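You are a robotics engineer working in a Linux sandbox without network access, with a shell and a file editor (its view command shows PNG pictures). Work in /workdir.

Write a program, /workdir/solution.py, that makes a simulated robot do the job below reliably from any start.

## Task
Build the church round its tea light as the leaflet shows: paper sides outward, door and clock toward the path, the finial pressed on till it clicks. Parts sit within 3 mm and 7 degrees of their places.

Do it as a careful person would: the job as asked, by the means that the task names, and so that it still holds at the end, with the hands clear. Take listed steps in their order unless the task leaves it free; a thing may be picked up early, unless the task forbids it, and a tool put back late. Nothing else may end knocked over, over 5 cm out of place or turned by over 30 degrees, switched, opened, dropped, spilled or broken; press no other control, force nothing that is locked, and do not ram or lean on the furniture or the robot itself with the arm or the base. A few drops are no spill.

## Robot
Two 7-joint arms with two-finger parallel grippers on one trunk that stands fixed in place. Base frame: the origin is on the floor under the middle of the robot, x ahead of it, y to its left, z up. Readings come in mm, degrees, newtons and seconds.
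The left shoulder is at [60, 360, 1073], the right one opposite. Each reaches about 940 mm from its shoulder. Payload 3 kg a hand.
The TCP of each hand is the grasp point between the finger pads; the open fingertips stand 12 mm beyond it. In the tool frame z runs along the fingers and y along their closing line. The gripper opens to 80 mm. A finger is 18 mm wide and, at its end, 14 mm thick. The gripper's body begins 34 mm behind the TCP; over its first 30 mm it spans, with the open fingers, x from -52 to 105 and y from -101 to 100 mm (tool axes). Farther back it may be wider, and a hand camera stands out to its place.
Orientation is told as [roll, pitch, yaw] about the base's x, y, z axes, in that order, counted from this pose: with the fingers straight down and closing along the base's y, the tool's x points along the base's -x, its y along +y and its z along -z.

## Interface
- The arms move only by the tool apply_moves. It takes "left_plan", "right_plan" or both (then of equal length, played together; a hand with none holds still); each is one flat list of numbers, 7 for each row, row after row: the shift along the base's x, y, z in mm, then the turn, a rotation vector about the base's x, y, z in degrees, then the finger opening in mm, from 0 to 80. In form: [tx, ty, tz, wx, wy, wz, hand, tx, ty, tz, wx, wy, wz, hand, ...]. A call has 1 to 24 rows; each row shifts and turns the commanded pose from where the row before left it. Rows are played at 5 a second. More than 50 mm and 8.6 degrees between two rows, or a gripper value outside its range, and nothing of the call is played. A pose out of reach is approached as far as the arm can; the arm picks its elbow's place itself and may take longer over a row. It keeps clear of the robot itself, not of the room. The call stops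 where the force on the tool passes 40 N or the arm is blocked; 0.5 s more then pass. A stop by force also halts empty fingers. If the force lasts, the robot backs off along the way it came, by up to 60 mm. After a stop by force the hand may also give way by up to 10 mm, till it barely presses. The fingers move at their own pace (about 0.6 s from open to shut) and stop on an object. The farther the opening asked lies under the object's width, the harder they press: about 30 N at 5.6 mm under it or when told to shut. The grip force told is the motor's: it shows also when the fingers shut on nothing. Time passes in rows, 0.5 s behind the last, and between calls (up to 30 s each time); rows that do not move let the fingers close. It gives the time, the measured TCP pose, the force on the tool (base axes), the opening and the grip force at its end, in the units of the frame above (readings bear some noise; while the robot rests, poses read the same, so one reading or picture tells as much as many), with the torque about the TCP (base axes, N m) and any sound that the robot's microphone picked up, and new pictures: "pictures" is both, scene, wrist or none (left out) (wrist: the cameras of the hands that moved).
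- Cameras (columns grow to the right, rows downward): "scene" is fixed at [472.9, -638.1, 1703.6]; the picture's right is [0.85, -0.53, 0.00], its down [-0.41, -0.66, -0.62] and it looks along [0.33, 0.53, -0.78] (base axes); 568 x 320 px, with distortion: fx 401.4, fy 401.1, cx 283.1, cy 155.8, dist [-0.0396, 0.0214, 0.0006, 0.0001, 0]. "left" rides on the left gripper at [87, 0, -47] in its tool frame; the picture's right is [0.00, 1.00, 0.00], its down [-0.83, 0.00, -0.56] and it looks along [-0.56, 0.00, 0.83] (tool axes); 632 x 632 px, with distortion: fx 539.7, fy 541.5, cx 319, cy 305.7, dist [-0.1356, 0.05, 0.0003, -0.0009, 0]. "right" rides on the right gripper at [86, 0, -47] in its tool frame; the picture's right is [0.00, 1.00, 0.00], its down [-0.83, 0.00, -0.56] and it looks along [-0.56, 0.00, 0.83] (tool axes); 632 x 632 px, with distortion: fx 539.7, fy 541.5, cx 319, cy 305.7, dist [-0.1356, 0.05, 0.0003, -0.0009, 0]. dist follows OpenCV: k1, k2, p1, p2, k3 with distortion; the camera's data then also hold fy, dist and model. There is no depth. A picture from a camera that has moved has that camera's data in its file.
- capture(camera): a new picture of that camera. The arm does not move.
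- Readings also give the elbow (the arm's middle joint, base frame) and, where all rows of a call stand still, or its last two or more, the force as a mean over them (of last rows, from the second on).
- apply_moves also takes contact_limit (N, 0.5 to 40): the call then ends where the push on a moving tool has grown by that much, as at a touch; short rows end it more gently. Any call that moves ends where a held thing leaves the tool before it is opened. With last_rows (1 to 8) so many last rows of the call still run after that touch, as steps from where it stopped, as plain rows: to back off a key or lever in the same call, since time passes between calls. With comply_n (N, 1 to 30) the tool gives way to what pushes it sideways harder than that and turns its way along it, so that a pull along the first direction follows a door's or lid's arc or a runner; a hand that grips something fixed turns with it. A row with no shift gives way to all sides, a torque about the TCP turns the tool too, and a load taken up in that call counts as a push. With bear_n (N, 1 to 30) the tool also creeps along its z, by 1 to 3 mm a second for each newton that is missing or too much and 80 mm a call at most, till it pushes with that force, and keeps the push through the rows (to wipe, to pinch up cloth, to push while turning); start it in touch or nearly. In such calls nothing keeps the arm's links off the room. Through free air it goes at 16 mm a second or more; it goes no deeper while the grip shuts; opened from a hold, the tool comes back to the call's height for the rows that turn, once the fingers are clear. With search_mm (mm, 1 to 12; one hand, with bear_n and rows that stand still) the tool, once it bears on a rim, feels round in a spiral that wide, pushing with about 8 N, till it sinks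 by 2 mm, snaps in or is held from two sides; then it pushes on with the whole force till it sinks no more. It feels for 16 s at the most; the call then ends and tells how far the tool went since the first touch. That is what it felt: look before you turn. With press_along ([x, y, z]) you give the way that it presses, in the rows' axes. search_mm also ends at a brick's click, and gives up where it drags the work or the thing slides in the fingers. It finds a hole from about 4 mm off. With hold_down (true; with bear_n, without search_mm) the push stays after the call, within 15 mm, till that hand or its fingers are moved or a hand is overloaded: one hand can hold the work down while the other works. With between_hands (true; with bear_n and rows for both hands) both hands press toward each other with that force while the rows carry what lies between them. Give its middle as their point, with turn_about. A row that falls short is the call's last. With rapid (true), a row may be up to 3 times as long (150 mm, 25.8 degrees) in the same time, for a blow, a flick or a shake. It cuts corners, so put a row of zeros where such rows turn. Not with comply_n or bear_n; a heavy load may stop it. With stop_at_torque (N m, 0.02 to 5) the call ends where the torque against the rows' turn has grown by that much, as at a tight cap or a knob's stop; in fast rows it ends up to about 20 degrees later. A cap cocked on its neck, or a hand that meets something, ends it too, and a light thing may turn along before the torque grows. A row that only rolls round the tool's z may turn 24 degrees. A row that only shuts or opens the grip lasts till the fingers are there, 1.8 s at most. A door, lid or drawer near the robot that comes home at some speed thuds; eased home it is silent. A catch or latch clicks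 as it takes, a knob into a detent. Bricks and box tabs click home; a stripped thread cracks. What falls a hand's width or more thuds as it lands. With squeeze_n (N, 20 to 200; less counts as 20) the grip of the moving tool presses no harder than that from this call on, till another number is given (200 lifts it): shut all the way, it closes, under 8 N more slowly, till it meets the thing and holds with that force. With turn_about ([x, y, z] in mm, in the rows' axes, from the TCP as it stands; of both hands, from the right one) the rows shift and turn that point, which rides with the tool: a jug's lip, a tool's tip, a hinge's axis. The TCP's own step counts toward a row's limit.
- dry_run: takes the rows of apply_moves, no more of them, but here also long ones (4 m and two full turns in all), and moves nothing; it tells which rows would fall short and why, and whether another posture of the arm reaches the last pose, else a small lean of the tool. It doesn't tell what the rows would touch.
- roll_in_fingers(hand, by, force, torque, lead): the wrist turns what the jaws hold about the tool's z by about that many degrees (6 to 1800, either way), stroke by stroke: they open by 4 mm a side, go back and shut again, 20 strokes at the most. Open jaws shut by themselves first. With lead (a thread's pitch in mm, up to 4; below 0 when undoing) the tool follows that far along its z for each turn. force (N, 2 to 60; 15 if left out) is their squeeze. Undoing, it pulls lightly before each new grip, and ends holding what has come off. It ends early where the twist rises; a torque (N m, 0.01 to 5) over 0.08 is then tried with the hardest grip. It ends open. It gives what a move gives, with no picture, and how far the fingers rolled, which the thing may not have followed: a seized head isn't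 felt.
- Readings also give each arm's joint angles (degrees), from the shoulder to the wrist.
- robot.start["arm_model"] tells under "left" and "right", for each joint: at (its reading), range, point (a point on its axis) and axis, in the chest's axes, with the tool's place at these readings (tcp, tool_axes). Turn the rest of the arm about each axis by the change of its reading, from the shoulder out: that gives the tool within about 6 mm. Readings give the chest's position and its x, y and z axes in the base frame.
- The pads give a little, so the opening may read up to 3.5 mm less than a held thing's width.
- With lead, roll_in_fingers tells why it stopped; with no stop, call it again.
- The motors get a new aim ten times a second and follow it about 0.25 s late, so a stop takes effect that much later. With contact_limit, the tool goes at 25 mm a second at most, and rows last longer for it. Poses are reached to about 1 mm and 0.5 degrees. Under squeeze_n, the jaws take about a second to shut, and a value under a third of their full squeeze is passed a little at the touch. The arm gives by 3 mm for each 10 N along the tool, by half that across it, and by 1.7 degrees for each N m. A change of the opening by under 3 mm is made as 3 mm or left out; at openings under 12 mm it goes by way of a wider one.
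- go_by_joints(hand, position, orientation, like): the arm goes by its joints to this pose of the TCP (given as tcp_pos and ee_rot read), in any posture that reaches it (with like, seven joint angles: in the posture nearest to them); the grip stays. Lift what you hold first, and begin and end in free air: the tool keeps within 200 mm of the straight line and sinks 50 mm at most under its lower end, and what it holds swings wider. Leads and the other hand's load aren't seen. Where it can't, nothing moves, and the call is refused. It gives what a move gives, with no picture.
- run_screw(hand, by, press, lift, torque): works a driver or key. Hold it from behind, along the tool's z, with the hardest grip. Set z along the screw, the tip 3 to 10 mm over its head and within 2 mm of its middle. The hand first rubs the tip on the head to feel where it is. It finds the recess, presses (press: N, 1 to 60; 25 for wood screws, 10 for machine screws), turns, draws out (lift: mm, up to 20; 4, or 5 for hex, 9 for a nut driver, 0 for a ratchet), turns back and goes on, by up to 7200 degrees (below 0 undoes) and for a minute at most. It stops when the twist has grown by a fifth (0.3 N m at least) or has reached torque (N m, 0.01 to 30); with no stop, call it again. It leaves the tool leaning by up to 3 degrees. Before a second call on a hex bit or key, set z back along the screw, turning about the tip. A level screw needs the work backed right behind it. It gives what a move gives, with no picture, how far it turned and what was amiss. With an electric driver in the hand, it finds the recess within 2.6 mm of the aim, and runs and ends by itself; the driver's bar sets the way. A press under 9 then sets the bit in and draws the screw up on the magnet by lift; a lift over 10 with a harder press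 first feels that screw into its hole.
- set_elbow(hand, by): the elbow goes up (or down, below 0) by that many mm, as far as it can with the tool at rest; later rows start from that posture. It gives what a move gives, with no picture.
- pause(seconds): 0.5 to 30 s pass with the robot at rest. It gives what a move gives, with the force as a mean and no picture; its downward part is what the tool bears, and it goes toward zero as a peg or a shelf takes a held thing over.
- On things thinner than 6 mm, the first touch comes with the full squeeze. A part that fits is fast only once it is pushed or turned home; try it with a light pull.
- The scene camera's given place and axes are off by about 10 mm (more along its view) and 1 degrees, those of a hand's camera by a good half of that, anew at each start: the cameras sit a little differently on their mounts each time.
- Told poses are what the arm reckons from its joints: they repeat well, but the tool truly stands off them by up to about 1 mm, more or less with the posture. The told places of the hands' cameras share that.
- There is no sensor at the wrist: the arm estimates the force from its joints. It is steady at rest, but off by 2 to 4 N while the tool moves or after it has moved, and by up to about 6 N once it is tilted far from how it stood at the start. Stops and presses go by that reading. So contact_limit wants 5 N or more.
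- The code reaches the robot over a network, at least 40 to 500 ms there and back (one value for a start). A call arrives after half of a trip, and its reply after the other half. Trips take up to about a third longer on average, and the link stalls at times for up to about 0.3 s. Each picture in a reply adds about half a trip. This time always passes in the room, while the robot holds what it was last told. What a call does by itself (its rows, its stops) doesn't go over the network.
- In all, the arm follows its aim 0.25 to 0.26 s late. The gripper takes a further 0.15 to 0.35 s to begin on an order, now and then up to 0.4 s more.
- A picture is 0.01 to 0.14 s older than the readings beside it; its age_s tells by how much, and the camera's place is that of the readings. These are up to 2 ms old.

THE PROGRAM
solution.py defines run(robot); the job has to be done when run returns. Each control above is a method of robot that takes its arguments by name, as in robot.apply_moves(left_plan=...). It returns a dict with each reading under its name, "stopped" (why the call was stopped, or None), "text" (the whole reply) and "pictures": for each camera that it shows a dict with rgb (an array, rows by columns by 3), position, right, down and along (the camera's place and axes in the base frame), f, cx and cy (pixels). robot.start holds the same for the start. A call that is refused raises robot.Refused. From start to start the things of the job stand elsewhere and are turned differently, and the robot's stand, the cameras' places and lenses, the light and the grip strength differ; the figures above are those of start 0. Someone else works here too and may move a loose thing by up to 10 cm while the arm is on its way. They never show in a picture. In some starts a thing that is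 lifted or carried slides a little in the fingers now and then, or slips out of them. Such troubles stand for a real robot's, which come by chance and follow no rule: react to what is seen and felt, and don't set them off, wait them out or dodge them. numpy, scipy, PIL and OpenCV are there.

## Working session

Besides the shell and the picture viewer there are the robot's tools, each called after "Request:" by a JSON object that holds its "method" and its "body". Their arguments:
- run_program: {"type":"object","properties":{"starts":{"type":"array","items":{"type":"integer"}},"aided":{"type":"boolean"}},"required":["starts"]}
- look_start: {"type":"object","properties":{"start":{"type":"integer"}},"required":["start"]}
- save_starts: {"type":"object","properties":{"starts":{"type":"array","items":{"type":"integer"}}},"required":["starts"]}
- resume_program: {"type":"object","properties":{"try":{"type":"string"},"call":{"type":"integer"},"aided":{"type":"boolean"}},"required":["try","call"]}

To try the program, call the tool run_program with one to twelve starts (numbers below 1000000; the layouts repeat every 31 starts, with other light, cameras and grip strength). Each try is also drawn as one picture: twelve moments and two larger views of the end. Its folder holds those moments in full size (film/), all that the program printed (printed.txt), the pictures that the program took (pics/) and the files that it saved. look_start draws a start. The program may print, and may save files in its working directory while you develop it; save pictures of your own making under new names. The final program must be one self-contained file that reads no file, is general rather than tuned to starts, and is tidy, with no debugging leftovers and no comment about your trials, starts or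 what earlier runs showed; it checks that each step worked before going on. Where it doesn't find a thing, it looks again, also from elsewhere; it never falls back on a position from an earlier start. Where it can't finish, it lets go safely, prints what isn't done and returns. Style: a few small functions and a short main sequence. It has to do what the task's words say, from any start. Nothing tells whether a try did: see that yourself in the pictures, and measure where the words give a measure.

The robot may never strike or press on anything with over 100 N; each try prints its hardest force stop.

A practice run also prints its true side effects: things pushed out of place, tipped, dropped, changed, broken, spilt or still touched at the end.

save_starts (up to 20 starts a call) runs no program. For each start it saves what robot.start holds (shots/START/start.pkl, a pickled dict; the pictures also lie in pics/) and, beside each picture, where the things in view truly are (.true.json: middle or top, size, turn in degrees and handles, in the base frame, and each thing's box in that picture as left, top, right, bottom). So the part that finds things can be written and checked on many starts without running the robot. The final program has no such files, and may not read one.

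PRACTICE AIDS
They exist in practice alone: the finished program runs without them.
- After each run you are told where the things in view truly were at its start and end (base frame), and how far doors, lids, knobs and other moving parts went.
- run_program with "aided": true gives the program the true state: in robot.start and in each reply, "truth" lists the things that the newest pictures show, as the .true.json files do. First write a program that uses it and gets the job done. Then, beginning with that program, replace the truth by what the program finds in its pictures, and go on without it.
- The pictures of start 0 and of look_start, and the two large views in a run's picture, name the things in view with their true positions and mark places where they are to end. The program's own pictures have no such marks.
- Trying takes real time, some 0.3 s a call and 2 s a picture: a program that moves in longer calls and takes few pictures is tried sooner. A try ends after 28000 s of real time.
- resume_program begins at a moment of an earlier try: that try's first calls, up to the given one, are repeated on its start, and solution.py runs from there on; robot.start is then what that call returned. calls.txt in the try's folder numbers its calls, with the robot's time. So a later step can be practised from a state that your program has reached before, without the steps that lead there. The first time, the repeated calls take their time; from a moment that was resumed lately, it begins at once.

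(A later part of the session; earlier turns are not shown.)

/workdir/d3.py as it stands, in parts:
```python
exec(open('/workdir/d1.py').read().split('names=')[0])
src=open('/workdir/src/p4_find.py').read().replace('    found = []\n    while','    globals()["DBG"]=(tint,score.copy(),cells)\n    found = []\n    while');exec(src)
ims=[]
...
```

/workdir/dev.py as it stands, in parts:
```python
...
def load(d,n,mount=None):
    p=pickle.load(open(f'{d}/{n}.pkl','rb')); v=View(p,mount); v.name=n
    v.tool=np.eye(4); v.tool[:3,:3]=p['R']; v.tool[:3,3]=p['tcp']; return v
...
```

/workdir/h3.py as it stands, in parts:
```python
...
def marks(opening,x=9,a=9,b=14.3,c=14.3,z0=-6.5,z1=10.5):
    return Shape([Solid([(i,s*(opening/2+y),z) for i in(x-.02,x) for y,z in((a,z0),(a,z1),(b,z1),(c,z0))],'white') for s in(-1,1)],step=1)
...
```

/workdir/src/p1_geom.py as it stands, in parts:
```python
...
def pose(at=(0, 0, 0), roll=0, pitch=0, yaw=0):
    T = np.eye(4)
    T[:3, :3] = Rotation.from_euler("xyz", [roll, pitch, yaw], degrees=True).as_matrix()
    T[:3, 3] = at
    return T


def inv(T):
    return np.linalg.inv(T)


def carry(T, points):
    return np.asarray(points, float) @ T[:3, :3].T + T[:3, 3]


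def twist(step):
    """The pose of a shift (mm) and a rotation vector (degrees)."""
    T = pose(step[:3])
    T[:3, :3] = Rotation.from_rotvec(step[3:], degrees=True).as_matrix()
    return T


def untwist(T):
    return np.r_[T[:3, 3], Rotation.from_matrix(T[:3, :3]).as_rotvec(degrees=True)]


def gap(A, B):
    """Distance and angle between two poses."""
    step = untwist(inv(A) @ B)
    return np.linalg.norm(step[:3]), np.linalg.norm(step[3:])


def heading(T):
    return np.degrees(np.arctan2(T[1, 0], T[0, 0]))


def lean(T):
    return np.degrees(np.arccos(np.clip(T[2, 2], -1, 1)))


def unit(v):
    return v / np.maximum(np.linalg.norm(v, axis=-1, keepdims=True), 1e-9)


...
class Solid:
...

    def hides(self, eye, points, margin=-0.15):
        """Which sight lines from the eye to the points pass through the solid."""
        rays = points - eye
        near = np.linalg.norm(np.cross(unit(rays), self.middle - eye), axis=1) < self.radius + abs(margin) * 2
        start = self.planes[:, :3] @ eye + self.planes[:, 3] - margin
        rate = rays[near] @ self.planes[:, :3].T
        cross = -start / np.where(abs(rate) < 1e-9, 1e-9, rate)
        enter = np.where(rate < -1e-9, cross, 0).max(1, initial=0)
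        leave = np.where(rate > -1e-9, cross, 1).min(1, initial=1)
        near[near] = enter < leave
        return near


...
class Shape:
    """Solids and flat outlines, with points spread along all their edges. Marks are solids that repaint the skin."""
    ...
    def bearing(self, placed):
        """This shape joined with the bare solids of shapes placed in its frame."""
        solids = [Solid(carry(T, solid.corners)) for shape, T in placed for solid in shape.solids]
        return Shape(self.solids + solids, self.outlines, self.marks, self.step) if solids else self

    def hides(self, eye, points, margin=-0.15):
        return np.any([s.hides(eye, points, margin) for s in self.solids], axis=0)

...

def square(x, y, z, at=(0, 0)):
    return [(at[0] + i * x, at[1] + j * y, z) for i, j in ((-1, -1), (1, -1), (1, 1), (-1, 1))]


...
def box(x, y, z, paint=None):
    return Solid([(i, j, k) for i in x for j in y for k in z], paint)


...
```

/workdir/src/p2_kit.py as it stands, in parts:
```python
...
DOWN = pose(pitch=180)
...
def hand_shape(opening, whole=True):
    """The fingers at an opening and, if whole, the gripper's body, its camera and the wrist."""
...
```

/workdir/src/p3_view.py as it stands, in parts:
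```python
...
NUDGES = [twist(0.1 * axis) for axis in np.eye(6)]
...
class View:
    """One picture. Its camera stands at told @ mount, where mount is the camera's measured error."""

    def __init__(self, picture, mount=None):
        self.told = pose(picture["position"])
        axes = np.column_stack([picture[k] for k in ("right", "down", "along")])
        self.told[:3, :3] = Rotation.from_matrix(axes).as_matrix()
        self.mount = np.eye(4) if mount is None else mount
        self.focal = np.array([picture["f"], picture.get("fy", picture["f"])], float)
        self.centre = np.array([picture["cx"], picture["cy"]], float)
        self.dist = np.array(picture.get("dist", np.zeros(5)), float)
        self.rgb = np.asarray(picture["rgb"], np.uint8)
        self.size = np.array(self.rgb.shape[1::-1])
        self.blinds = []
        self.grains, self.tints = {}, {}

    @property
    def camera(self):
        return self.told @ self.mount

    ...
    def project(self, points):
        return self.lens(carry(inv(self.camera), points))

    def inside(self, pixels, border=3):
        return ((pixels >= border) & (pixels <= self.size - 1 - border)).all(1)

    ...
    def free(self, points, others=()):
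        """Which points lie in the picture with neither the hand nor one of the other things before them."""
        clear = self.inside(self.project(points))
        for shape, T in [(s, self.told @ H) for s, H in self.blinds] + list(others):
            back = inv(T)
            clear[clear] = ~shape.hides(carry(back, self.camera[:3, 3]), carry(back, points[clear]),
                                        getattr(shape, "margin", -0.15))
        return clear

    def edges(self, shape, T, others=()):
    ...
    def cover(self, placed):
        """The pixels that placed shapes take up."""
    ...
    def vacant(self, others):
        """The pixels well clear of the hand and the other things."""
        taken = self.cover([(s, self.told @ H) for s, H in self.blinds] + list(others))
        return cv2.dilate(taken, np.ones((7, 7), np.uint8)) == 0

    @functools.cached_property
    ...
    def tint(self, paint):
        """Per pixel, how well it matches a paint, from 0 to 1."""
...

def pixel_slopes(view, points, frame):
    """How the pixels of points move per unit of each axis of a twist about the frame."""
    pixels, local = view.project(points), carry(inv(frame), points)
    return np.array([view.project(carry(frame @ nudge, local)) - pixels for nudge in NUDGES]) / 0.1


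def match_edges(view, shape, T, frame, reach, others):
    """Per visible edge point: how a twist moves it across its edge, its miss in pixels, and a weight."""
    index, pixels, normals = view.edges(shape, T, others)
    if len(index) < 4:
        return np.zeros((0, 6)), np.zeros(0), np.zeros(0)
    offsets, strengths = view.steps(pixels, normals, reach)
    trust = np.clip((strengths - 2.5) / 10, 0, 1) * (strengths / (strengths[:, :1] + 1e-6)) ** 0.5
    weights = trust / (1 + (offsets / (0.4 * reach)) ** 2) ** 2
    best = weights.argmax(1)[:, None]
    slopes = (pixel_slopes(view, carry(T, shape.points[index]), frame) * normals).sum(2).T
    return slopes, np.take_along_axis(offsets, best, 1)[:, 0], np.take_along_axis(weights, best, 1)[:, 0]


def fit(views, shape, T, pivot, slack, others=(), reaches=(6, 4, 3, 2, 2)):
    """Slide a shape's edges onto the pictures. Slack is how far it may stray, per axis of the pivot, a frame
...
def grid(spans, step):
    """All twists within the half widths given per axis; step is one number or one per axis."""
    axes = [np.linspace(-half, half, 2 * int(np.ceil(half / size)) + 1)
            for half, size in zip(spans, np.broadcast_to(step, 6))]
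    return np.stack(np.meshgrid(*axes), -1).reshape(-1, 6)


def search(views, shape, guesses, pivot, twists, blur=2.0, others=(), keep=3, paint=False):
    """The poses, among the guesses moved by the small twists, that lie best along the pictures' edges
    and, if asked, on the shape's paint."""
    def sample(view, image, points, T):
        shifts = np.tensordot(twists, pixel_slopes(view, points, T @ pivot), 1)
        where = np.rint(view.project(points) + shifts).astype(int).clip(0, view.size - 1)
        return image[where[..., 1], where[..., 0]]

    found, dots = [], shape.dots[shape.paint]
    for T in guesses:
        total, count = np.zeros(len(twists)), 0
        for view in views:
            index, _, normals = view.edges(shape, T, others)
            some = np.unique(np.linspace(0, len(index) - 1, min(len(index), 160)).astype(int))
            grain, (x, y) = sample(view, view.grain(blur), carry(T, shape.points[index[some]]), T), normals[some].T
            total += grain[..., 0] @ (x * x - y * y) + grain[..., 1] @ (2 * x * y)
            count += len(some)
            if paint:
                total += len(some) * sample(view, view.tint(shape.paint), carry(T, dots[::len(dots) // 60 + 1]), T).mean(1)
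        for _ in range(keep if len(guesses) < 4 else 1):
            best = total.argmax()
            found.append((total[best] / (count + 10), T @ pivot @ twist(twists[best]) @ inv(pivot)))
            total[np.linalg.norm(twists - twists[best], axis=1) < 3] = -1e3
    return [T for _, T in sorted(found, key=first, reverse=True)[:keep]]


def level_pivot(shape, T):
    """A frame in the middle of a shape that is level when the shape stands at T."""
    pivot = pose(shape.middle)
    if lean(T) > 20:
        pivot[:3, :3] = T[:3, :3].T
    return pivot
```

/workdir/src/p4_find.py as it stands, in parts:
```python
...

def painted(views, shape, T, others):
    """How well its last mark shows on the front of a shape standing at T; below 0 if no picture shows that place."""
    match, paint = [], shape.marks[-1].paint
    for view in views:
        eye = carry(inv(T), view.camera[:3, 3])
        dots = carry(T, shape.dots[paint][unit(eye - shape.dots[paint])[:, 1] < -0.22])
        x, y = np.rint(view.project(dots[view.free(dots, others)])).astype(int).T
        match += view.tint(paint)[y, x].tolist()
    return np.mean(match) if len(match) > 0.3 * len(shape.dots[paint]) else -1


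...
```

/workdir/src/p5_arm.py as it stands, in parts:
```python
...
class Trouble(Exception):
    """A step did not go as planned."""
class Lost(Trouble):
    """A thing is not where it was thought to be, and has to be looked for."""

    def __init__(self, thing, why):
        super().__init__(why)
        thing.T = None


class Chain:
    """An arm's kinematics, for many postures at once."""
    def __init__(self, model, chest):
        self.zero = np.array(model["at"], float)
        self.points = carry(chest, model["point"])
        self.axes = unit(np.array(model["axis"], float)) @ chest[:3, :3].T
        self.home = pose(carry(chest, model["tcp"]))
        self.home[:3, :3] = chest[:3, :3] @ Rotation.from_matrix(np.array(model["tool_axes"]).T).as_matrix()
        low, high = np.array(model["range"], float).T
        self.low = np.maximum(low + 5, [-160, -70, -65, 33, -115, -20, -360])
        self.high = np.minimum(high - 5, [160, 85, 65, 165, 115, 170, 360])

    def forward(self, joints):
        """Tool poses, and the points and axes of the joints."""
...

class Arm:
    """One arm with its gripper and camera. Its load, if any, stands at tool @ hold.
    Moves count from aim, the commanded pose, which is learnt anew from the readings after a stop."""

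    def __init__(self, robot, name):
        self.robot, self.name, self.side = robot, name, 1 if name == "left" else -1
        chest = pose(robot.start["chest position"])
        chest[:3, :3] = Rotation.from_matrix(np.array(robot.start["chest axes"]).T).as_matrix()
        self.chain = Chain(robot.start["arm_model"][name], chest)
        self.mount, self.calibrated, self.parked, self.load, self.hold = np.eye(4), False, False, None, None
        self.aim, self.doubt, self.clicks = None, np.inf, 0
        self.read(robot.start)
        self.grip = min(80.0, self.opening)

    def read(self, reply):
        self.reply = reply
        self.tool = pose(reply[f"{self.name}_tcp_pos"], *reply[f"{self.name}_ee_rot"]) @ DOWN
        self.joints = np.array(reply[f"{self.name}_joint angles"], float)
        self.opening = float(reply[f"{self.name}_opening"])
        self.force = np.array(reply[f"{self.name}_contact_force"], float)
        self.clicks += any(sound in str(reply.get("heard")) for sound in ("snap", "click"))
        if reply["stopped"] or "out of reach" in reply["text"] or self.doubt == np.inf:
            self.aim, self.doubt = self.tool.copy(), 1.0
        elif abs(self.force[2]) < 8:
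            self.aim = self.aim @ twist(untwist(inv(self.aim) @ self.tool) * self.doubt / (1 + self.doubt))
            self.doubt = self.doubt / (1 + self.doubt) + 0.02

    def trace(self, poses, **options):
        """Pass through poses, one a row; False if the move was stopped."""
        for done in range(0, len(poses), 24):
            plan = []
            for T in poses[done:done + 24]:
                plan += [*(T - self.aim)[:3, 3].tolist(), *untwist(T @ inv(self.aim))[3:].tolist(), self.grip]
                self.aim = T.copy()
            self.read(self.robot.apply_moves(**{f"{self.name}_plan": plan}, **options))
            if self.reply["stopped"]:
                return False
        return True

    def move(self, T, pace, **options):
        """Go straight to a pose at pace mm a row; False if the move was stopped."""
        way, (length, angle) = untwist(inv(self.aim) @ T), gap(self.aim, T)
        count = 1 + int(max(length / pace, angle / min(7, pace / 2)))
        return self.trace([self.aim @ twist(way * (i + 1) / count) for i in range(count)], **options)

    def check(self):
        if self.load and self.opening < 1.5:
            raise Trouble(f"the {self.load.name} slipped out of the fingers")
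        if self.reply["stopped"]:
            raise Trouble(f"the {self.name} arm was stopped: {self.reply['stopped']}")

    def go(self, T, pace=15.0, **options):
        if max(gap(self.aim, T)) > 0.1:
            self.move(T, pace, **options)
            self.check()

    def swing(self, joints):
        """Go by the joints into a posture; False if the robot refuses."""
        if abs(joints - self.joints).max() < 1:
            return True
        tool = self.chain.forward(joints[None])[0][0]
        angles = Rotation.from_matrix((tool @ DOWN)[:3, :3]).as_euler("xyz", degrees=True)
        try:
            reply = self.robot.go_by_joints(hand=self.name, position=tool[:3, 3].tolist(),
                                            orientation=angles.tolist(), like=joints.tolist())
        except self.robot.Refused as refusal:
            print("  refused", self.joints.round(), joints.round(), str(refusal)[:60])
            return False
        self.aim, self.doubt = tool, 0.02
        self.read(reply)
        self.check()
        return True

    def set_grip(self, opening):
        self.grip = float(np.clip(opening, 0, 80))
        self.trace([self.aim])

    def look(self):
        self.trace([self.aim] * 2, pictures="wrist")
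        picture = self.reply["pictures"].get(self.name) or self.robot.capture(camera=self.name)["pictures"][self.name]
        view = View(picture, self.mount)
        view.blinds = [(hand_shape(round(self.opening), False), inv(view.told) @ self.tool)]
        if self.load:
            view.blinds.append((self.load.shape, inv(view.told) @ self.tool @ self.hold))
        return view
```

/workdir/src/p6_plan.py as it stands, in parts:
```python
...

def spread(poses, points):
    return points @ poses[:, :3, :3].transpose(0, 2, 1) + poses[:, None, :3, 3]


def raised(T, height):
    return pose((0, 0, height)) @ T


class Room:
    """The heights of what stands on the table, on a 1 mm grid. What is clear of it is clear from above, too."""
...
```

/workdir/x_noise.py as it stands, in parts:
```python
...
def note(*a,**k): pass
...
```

```bash
cd /workdir && cat > e1.py <<'E'
from dev import *
from h3 import marks
SH={'tea':TEA_LIGHT,'wall':WALL,'blue':BLUE_GABLE,'red':DOOR_GABLE,'roof':ROOF,'clock':CLOCK,'belfry':BELFRY,'spire':SPIRE,'finial':FINIAL,'tree':TREE,'base':BASE,'holder':HOLDER}
def shape_of(n): return [s for k,s in SH.items() if k in n][-1]
ANCH={'clock block':'roof','belfry':'clock block','spire':'belfry','finial':'spire'}
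def cams(K):
    C={}
    for k in K: C.setdefault(k['mount'].tobytes(),[]).append(k)
    out={}
    for key,ks in C.items():
        L=[untwist(inv(ks[0]['tool'])@View(ks[0]['pic']).told)]
        l0=inv(ks[0]['tool'])@View(ks[0]['pic']).told
        lens=l0@twist(np.mean([untwist(inv(l0)@inv(k['tool'])@View(k['pic']).told) for k in ks],0))
        ds=[]
        for k in ks:
            if k['when'] not in('pick','placed') or k['opening']>56: continue
            v=View(k['pic'],k['mount']);v.told=k['tool']@lens;sh=marks(k['opening'],x=9.7,b=13.8,c=13.8,z0=-6.2,z1=9.3);piv=pose((9,0,3))
            st=search([v],sh,[k['tool']],piv,grid((3,3,3,0,0,0),.5),1.5,(),2)
            T,share=max((fit([v],sh,T,piv,(3,3,3,.2,.2,.2),(),(4,3,2,2)) for T in st),key=lambda p:p[1])
            ds.append(untwist(inv(k['tool']@piv)@T@piv)[:3])
        out[key]=(lens,np.median(ds,0) if ds else np.zeros(3),np.std(ds,0) if ds else 0)
    return out
def mk(k,C,mode,load=None):
    v=View(k['pic'],k['mount']);lens,d,_=C[k['mount'].tobytes()]
    if mode>0: v.told=k['tool']@lens
    if mode>1: v.told=k['tool']@pose(-d)@lens
    v.blinds=[(hand_shape(round(k['opening']),False),inv(v.told)@k['tool'])]
    if load: v.blinds.append((load[0],inv(v.told)@k['tool']@load[1]))
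    return v
def true(k,sh,T):
    m=carry(T,sh.middle);return np.array(min([t for t in k['truth'] if 'size' in t and abs(t['size'][2]-np.ptp(sh.corners[:,2]))<1.5],key=lambda t:np.linalg.norm(t['centre']-m))['centre'])
def seated_hold(tool,T,hold): return twist(untwist(inv(tool)@T@inv(hold))*[1,0,1,0,1,0])@hold
if __name__=='__main__':
  R={};D=[]
  for f in sorted(glob.glob('runs/018_*/kept.pkl')):
    K=pickle.load(open(f,'rb'));C=cams(K);D+=[c[1] for c in C.values()]
    for p,g,h in zip(K,K[1:],K[2:]):
        if (p['when'],g['when'],h['when'])!=('pick','gripped','hover') or 'tree' in p['name']: continue
        n=p['name'];sh=shape_of(n);th={a:b for a,b in p['things'] if b is not None};flat=sh in(WALL,BLUE_GABLE,DOOR_GABLE)
        hh={a:b for a,b in h['things'] if b is not None};an=ANCH.get(n,'base')
        if np.linalg.norm((h['tool']@h['hold']-hh[an])[:2,3])>110: continue
        row=[]
        for mode,zs in((0,.3),(1,.3),(2,.3),(2,2),(1,2)):
            v=mk(p,C,mode);T0=th[n]
            if flat:
                H=th['wall holder'];rid=[a for a in th if shape_of(a+'') in(WALL,BLUE_GABLE,DOOR_GABLE) and a!='wall holder' and gap(th[a],H)[0]<80] if 'leaflet' not in th else [a for a in th if a!='leaflet' and a!='wall holder' and shape_of(a) in(WALL,BLUE_GABLE,DOOR_GABLE) and gap(th[a],H)[0]<80]
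                W=HOLDER.bearing([(shape_of(a),inv(H)@th[a]) for a in rid]);F,_=fit([v],W,H,level_pivot(HOLDER,H),(3,3,zs,.01,.01,3),(),(6,4,3,2,2));T=F@inv(H)@T0
            else: T,_=fit([v],sh,T0,level_pivot(sh,T0),(3,3,zs,.01,.01,3),(),(6,4,3,2,2))
            nom=g['hold'];turn=inv(T0)@g['tool']@nom;turn=pose(yaw=round(heading(turn)/15)*15)
            hold=seated_hold(g['tool'],T@turn,nom)
            v=mk(h,C,mode,(sh,hold));A0=hh[an];ash=shape_of(an);oth=[(shape_of(a),hh[a]) for a in hh if a not in(an,'leaflet')]
            A,_=fit([v],ash,A0,level_pivot(ash,A0),(3,3,zs,.01,.01,3),oth)
            try: e=(true(h,sh,h['tool']@hold)-carry(h['tool']@hold,sh.middle))-(true(h,ash,A)-carry(A,ash.middle))
            except ValueError: break
            row.append(((h['tool']@hold)[:3,:3].T@e))
        if len(row)==5:
            row=np.array(row);kind='wall%d'%round(180-lean(nom)) if flat else n
            if abs(row[:,:2]).max()>1.7: print(f[9:16],n,round(180-lean(nom)),*row[:,:2].round(1))
            if abs(row[:,:2]).max()<4: R.setdefault(kind,[]).append(row)
  for k,r in R.items(): r=np.array(r);print(k,len(r),*np.sqrt((r**2).mean(0)).round(2))
  print(np.mean(D,0),np.std(D,0))
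E
time python3 e1.py
```

```text
start62 second window wall 30 [ 2.  -1.5] [ 1. -1.] [ 1.5 -0.5] [ 1.1 -0.5] [ 1. -1.]
start64 clock block 0 [0.1 0.2] [ 0. -0.] [ 0.3 -0.3] [ 4.2 -0.3] [-0.1 -0. ]
start64 finial 90 [-0.  -0.6] [-0.3  0.1] [0. 0.] [1.6 0. ] [1.7 0.1]
start66 second window wall 30 [ 2.  -1.2] [ 0.8 -0.4] [ 0.8 -0.1] [ 0.8 -0.1] [ 0.8 -0.4]
start68 blue window gable 0 [1.2 0.1] [0.4 0.2] [1.3 0.1] [2.2 0.2] [0.3 0.2]
start68 spire 30 [1.9 0.1] [2.8 0.3] [ 1.1 -0.5] [ 1.1 -0.3] [1.8 0.4]
start68 finial 75 [-1.6  0.1] [-2.2 -0.2] [-1.1 -0.6] [-1.9 -0.6] [-0.9 -0. ]
start69 second window wall 30 [21.6 -0. ] [21.3 -0.1] [21.4  0.1] [21.3  0.1] [21.3 -0.1]
start72 clock block 15 [ 0.7 -1.9] [ 0.4 -1.2] [ 0.3 -0.8] [ 0.3 -1.8] [ 0.4 -1.9]
start72 finial 75 [-0.6  1.4] [-0.8  0.8] [-0.9  1.3] [-2.8  1.3] [-0.8  0.8]
tea light 9 [1.   0.8  0.61] [0.67 0.55 0.41] [0.53 0.62 0.42] [0.44 0.62 0.44] [0.57 0.55 0.5 ]
wall30 16 [0.99 0.61 0.4 ] [0.69 0.45 0.44] [0.63 0.31 0.51] [0.58 0.31 0.86] [0.71 0.45 0.81]
wall0 9 [0.64 0.64 0.38] [0.38 0.52 0.39] [0.55 0.42 0.53] [0.89 0.43 0.99] [0.37 0.52 0.42]
roof 5 [0.6  0.48 0.47] [0.37 0.31 0.46] [0.44 0.32 0.4 ] [0.44 0.34 0.53] [0.37 0.34 0.53]
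belfry 5 [0.78 0.65 1.18] [0.83 0.76 1.21] [0.82 0.52 1.08] [0.97 0.54 1.34] [0.98 0.77 1.34]
spire 5 [1.19 0.33 0.51] [1.39 0.43 0.48] [0.92 0.49 0.43] [0.76 0.45 0.66] [1.1  0.44 1.63]
finial 5 [1.1  0.89 0.9 ] [1.33 0.64 0.82] [0.9  0.76 0.89] [1.73 0.76 1.1 ] [1.01 0.66 1.48]
clock block 4 [0.49 1.17 1.1 ] [0.22 0.8  1.03] [0.27 0.53 0.67] [0.27 0.95 1.38] [0.3  1.08 1.42]
[ 0.39  0.08 -0.46] [0.41 0.28 0.51]
real	0m28.450s
user	0m35.752s
sys	0m0.567s
```

```bash
cd /workdir && rm -rf bak/src_018 && cp -r src bak/src_018 && cp x_log.py bak/x_log_018.py && grep -h "^mount" runs/018_*/log.txt | head -12; grep -h "slip\|left the\|leaves" runs/016_start63/moves.txt | head -3; cat full.py | head -40; python3 - <<'E'
import pickle
s=pickle.load(open('/workdir/shots/0/start.pkl','rb'))
print(s.keys()); print({k:(v if k!='rgb' else 0) for k,v in s['pictures']['left'].items()})
print(s['arm_model']['left']['range'])
E
```

```text
mount left [ 1.  -1.9 11.3 -0.6 -0.1  0.3 -2.7  4.2 -4.7 -0.1] 0.74
mount right [ 1.   2.1  4.6  0.2  0.3  0.1 -0.5 -1.3  0.6  0. ] 0.54
mount left [ 5.5 -0.1 10.2  0.4  0.2  0.2 -3.8  4.1  9.2  0. ] 0.37
mount right [ 0.3  5.3 -5.8 -0.2  0.6  0.  -1.   0.5  0.1  0.1] 0.18
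mount left [-2.2  0.8 -1.1 -0.5  0.5 -0.6  2.7  4.1 17.3 -0.5] 0.35
mount right [ -3.9   5.9 -13.7  -0.5   0.3   0.5  -1.1  -0.6  -0.    0.2] 0.19
mount left [  0.3  -2.2   2.6   0.1   0.2  -0.  -10.2  -9.2  -0.6   0.1] 0.15
mount right [ 5.6 -8.8 -4.1  0.1  0.5 -0.1 -0.6  0.3  0.   0. ] 0.33
mount left [ -2.4  -2.2   4.8   0.6   0.   -0.2  -0.1  -7.  -10.1   0.5] 0.19
mount right [ 1.7 -7.2  5.4  0.3 -0.3 -0.6  0.3  0.6  0.  -0. ] 0.42
mount left [  2.9  -4.  -10.5   0.4   0.    0.1   1.1 -12.6   4.5  -0.2] 0.28
mount right [ -2.8  -4.9 -10.8   0.6  -0.1   0.3   0.2  -0.8   0.3  -0.1] 0.3
55 go_by right 158.2 [638.8, -88.4, 1054.0] [23.4, 16.6, 1.8, 99.0, 0.1, 64.4, -81.0] [  29.   22.   -0.   87.    0.   70. -151.] 0.0 [1.1, -0.5, 0.0] thud stopped (right hand): the held thing left the tool; the commanded pose is now the measured
from dev import *
for f in sorted(glob.glob('/workdir/src/p[5-9]_*.py')): exec(open(f).read(),globals())
class R: pass
def note(*a,**k): pass
def restore(s,k):
    r=R();r.start=pickle.load(open(f'/workdir/shots/{s%31}/start.pkl','rb'));b=Bench(r)
    for t,(n,T) in zip(b.things,k['things']): t.T=T
    b.table=b.base.T[2,3]
    for a in b.arms: a.calibrated=True
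    return b
dict_keys(['stopped', 'text', 't', 'left_tcp_pos', 'left_ee_rot', 'left_contact_force', 'left_moment', 'left_opening', 'left_grip_force', 'left_joint angles', 'left_elbow', 'right_tcp_pos', 'right_ee_rot', 'right_contact_force', 'right_moment', 'right_opening', 'right_grip_force', 'right_joint angles', 'right_elbow', 'chest position', 'chest axes', 'pictures', 'arm_model'])
{'position': array([ 551.6,  113.3, 1210.3]), 'right': array([-1.7e-03,  1.0e+00,  3.0e-04]), 'down': array([0.8271, 0.0013, 0.562 ]), 'along': array([ 0.562 ,  0.0013, -0.8271]), 'f': 539.7, 'cx': 319.0, 'cy': 305.7, 'fy': 541.5, 'dist': array([-0.1356,  0.05  ,  0.0003, -0.0009,  0.    ]), 'model': 'radial', 'age_s': 0.054, 'rgb': 0}
[[-164.0, 164.0], [-99.0, 99.0], [-164.0, 164.0], [6.0, 174.0], [-164.0, 164.0], [-33.0, 179.0], [-209.0, 119.0]]
```

```bash
cd /workdir && python3 - <<'E'
import re
def sub(f,a,b,n=1):
    s=open(f).read(); assert s.count(a)>=1,(f,a); s=s.replace(a,b) if n==0 else s.replace(a,b,n); open(f,'w').write(s)
f='src/p1_geom.py'
sub(f,'''def inv(T):''','''def frame(at, axes):
    """The pose of a point and three axes."""
    T = pose(at)
    T[:3, :3] = Rotation.from_matrix(np.array(axes).T).as_matrix()
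    return T


def inv(T):''')
sub(f,'''def twist(step):''','''def spread(poses, points):
    return points @ poses[:, :3, :3].transpose(0, 2, 1) + poses[:, None, :3, 3]


def raised(T, height):
    return pose((0, 0, height)) @ T


def twist(step):''')
sub(f,'''def square(x, y, z''','''def unhidden(eye, points, placed):
    """Which points an eye sees with none of the placed shapes before them."""
    clear = np.ones(len(points), bool)
    for shape, T in placed:
        back = inv(T)
        clear[clear] = ~shape.hides(carry(back, eye), carry(back, points[clear]))
    return clear


def square(x, y, z''')
sub(f,'''    def hides(self, eye, points, margin=-0.15):
        return np.any([s.hides(eye, points, margin) for s in self.solids], axis=0)

    def distance(self, points):
        return np.min([s.distance(points) for s in self.solids], axis=0)
''','''    def hides(self, eye, points):
        return np.any([s.hides(eye, points) for s in self.solids], axis=0)
''')
sub(f,'''    def hides(self, eye, points, margin=-0.15):
        """Which sight lines from the eye to the points pass through the solid."""
        rays = points - eye
        near = np.linalg.norm(np.cross(unit(rays), self.middle - eye), axis=1) < self.radius + abs(margin) * 2
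        start = self.planes[:, :3] @ eye + self.planes[:, 3] - margin
''','''    def hides(self, eye, points):
        """Which sight lines from the eye to the points pass through the solid, and do not just graze it."""
        rays = points - eye
        near = np.linalg.norm(np.cross(unit(rays), self.middle - eye), axis=1) < self.radius
        start = self.planes[:, :3] @ eye + self.planes[:, 3] + 0.15
''')
f='src/p2_kit.py'
s=open(f).read()
s+='''

def tip_shape(opening):
    """The bright plates that the hand's camera sees on the fingertips."""
    return Shape([box((10.08, 10.1), side * (opening / 2 + np.array([9, 13.8])), (-6.65, 8.85), "white")
                  for side in (-1, 1)], step=1)
'''
open(f,'w').write(s)
f='src/p3_view.py'
sub(f,'''    """One picture. Its camera stands at told @ mount, where mount is the camera's measured error."""

    def __init__(self, picture, mount=None):
        self.told = pose(picture["position"])
        axes = np.column_stack([picture[k] for k in ("right", "down", "along")])
        self.told[:3, :3] = Rotation.from_matrix(axes).as_matrix()
        self.mount = np.eye(4) if mount is None else mount
''','''    """One picture, from a camera at tool @ mount. Blinds are the placed shapes of the fingers before it."""

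    def __init__(self, picture, tool, mount, blinds):
        self.tool, self.mount, self.blinds = tool, mount, blinds
''')
sub(f,'''        self.blinds = []
''','')
sub(f,'return self.told @ self.mount','return self.tool @ self.mount')
sub(f,'''        clear = self.inside(self.project(points))
        for shape, T in [(s, self.told @ H) for s, H in self.blinds] + list(others):
            back = inv(T)
            clear[clear] = ~shape.hides(carry(back, self.camera[:3, 3]), carry(back, points[clear]),
                                        getattr(shape, "margin", -0.15))
        return clear
''','''        return self.inside(self.project(points)) & unhidden(self.camera[:3, 3], points, self.blinds + list(others))
''')
sub(f,'''        taken = self.cover([(s, self.told @ H) for s, H in self.blinds] + list(others))
        return cv2.dilate(taken, np.ones((7, 7), np.uint8)) == 0
''','''        return cv2.dilate(self.cover(self.blinds + list(others)), np.ones((7, 7), np.uint8)) == 0
''')
sub(f,'''def pixel_slopes(view, points, frame):
    """How the pixels of points move per unit of each axis of a twist about the frame."""
    pixels, local = view.project(points), carry(inv(frame), points)
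    return np.array([view.project(carry(frame @ nudge, local)) - pixels for nudge in NUDGES]) / 0.1


def match_edges(view, shape, T, frame, reach, others):''','''def pixel_slopes(view, points, axes):
    """How the pixels of points move per unit of each part of a twist about the given axes, a pose."""
    pixels, local = view.project(points), carry(inv(axes), points)
    return np.array([view.project(carry(axes @ nudge, local)) - pixels for nudge in NUDGES]) / 0.1


def match_edges(view, shape, T, axes, reach, others):''')
sub(f,'shape.points[index]), frame) * normals','shape.points[index]), axes) * normals')
sub(f,'''                total += len(some) * sample(view, view.tint(shape.paint), carry(T, dots[::len(dots) // 60 + 1]), T).mean(1)''','''                total += len(some) * sample(view, view.tint(shape.paint), carry(T, dots), T).mean(1)''')
sub(f,'''    found, dots = [], shape.dots[shape.paint]
''','''    found, dots = [], shape.dots[shape.paint]
    dots = dots[::len(dots) // 60 + 1]
''')
sub(f,'''def level_pivot(shape, T):''','''def best_fit(views, shape, starts, pivot, slack, others=(), reaches=(6, 4, 3, 2, 2)):
    return max((fit(views, shape, T, pivot, slack, others, reaches) for T in starts), key=lambda pair: pair[1])


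def level_pivot(shape, T):''')
f='src/p4_find.py'
sub(f,'''def painted(views, shape, T, others):
    """How well its last mark shows on the front of a shape standing at T; below 0 if no picture shows that place."""
    match, paint = [], shape.marks[-1].paint
    for view in views:
        eye = carry(inv(T), view.camera[:3, 3])
        dots = carry(T, shape.dots[paint][unit(eye - shape.dots[paint])[:, 1] < -0.22])
        x, y = np.rint(view.project(dots[view.free(dots, others)])).astype(int).T
''','''def facing(eye, shape, T):
    """Those dots of the last mark on the front of a shape standing at T that face an eye."""
    dots = carry(T, shape.dots[shape.marks[-1].paint])
    return dots[unit(eye - dots) @ T[:3, 1] < -0.22]


def painted(views, shape, T, others):
    """How well its last mark shows on the front of a shape standing at T; below 0 if no picture shows that place."""
    match, paint = [], shape.marks[-1].paint
    for view in views:
        dots = facing(view.camera[:3, 3], shape, T)
        x, y = np.rint(view.project(dots[view.free(dots, others)])).astype(int).T
''')
f='src/p6_plan.py'
sub(f,'''def spread(poses, points):
    return points @ poses[:, :3, :3].transpose(0, 2, 1) + poses[:, None, :3, 3]


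def raised(T, height):
    return pose((0, 0, height)) @ T


''','')
f='src/p5_arm.py'
s=open(f).read()
s=s[:s.index('class Arm:')]
s=s.replace('''    def __init__(self, thing, why):
        super().__init__(why)
        thing.T = None
''','''    def __init__(self, why, *things):
        super().__init__(why)
        for thing in things:
            thing.lost = True
''').replace('''        self.home = pose(carry(chest, model["tcp"]))
        self.home[:3, :3] = chest[:3, :3] @ Rotation.from_matrix(np.array(model["tool_axes"]).T).as_matrix()
''','''        self.home = chest @ frame(model["tcp"], model["tool_axes"])
''')
s+='''class Arm:
    """One arm with its gripper. Its camera stands at tool @ mount and its load, if any, at tool @ hold.
    Moves count from aim, the commanded pose, which is kept in step with the readings."""

    def __init__(self, robot, name):
        start, picture = robot.start, robot.start["pictures"][name]
        self.robot, self.name, self.side = robot, name, 1 if name == "left" else -1
        self.chain = Chain(start["arm_model"][name], frame(start["chest position"], start["chest axes"]))
        self.calibrated, self.parked, self.load, self.hold, self.aim, self.clicks = False, False, None, None, None, 0
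        self.read(start)
        self.mount = inv(self.tool) @ frame(picture["position"], [picture[k] for k in ("right", "down", "along")])
        self.grip = min(80.0, self.opening)

    def read(self, reply):
        self.reply = reply
        self.tool = pose(reply[f"{self.name}_tcp_pos"], *reply[f"{self.name}_ee_rot"]) @ DOWN
        self.joints = np.array(reply[f"{self.name}_joint angles"], float)
        self.opening = float(reply[f"{self.name}_opening"])
        self.push = float(reply[f"{self.name}_contact_force"][2])
        self.clicks += any(sound in str(reply.get("heard")) for sound in ("snap", "click"))
        if reply["stopped"] or "out of reach" in reply["text"] or self.aim is None:
            self.aim = self.tool.copy()
        elif abs(self.push) < 8:
            self.aim = self.aim @ twist(0.6 * untwist(inv(self.aim) @ self.tool))

    def trace(self, poses, **options):
        """Pass through poses, one a row; False if the move was stopped."""
        for done in range(0, len(poses), 24):
            plan = []
            for T in poses[done:done + 24]:
                plan += [*(T - self.aim)[:3, 3].tolist(), *untwist(T @ inv(self.aim))[3:].tolist(), self.grip]
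                self.aim = T.copy()
            self.read(self.robot.apply_moves(**{f"{self.name}_plan": plan}, **options))
            self.check_load()
            if self.reply["stopped"]:
                return False
        return True

    def move(self, T, pace, **options):
        """Go straight to a pose at pace mm a row; False if the move was stopped."""
        way, (length, angle) = untwist(inv(self.aim) @ T), gap(self.aim, T)
        count = 1 + int(max(length / pace, angle / min(7, pace / 2)))
        return self.trace([self.aim @ twist(way * (i + 1) / count) for i in range(count)], **options)

    def check_load(self):
        if self.load and (self.opening < 1.5 or "left the tool" in str(self.reply["stopped"])):
            thing, self.load = self.load, None
            thing.last = carry(self.tool @ self.hold, thing.shape.middle)
            raise Lost("it slipped out of the fingers", thing)

    def go(self, T, pace=15.0, **options):
        if max(gap(self.aim, T)) > 0.1 and not self.move(T, pace, **options):
            raise Trouble(f"the {self.name} hand met something")

    def descend(self, T):
        """Go to a pose through air that should be free, ready to stop at a touch."""
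        self.go(T, 5, contact_limit=12)

    def swing(self, joints):
        """Go by the joints into a posture; False if the robot refuses."""
        if abs(joints - self.joints).max() < 1:
            return True
        tool = self.chain.forward(joints[None])[0][0]
        angles = Rotation.from_matrix((tool @ DOWN)[:3, :3]).as_euler("xyz", degrees=True)
        try:
            reply = self.robot.go_by_joints(hand=self.name, position=tool[:3, 3].tolist(),
                                            orientation=angles.tolist(), like=joints.tolist())
        except self.robot.Refused:
            note("refused", self.name, at=self.joints.round(), to=joints.round())
            return False
        self.aim = tool
        self.read(reply)
        self.check_load()
        if reply["stopped"]:
            raise Trouble(f"the {self.name} arm met something")
        return True

    def set_grip(self, opening):
        self.grip = float(np.clip(opening, 0, 80))
        self.trace([self.aim])

    def look(self):
        self.trace([self.aim] * 2, pictures="wrist")
        picture = self.reply["pictures"].get(self.name) or self.robot.capture(camera=self.name)["pictures"][self.name]
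        return View(picture, self.tool, self.mount, [(hand_shape(round(self.opening), False), self.tool)])
'''
open(f,'w').write(s)
E
grep -h "heard\|snap" runs/018_start6[47]/moves.txt | cut -c1-220; grep -n "snap" runs/018_start*/moves.txt | wc -l
```

```text
3365 apply right 3023.4 [633.4, -38.5, 1216.3] [5.5, 41.9, 10.2, 54.9, 62.3, 117.8, -106.3] [] 16.9 [1.5, -1.3, 8.1] snap 
1
```

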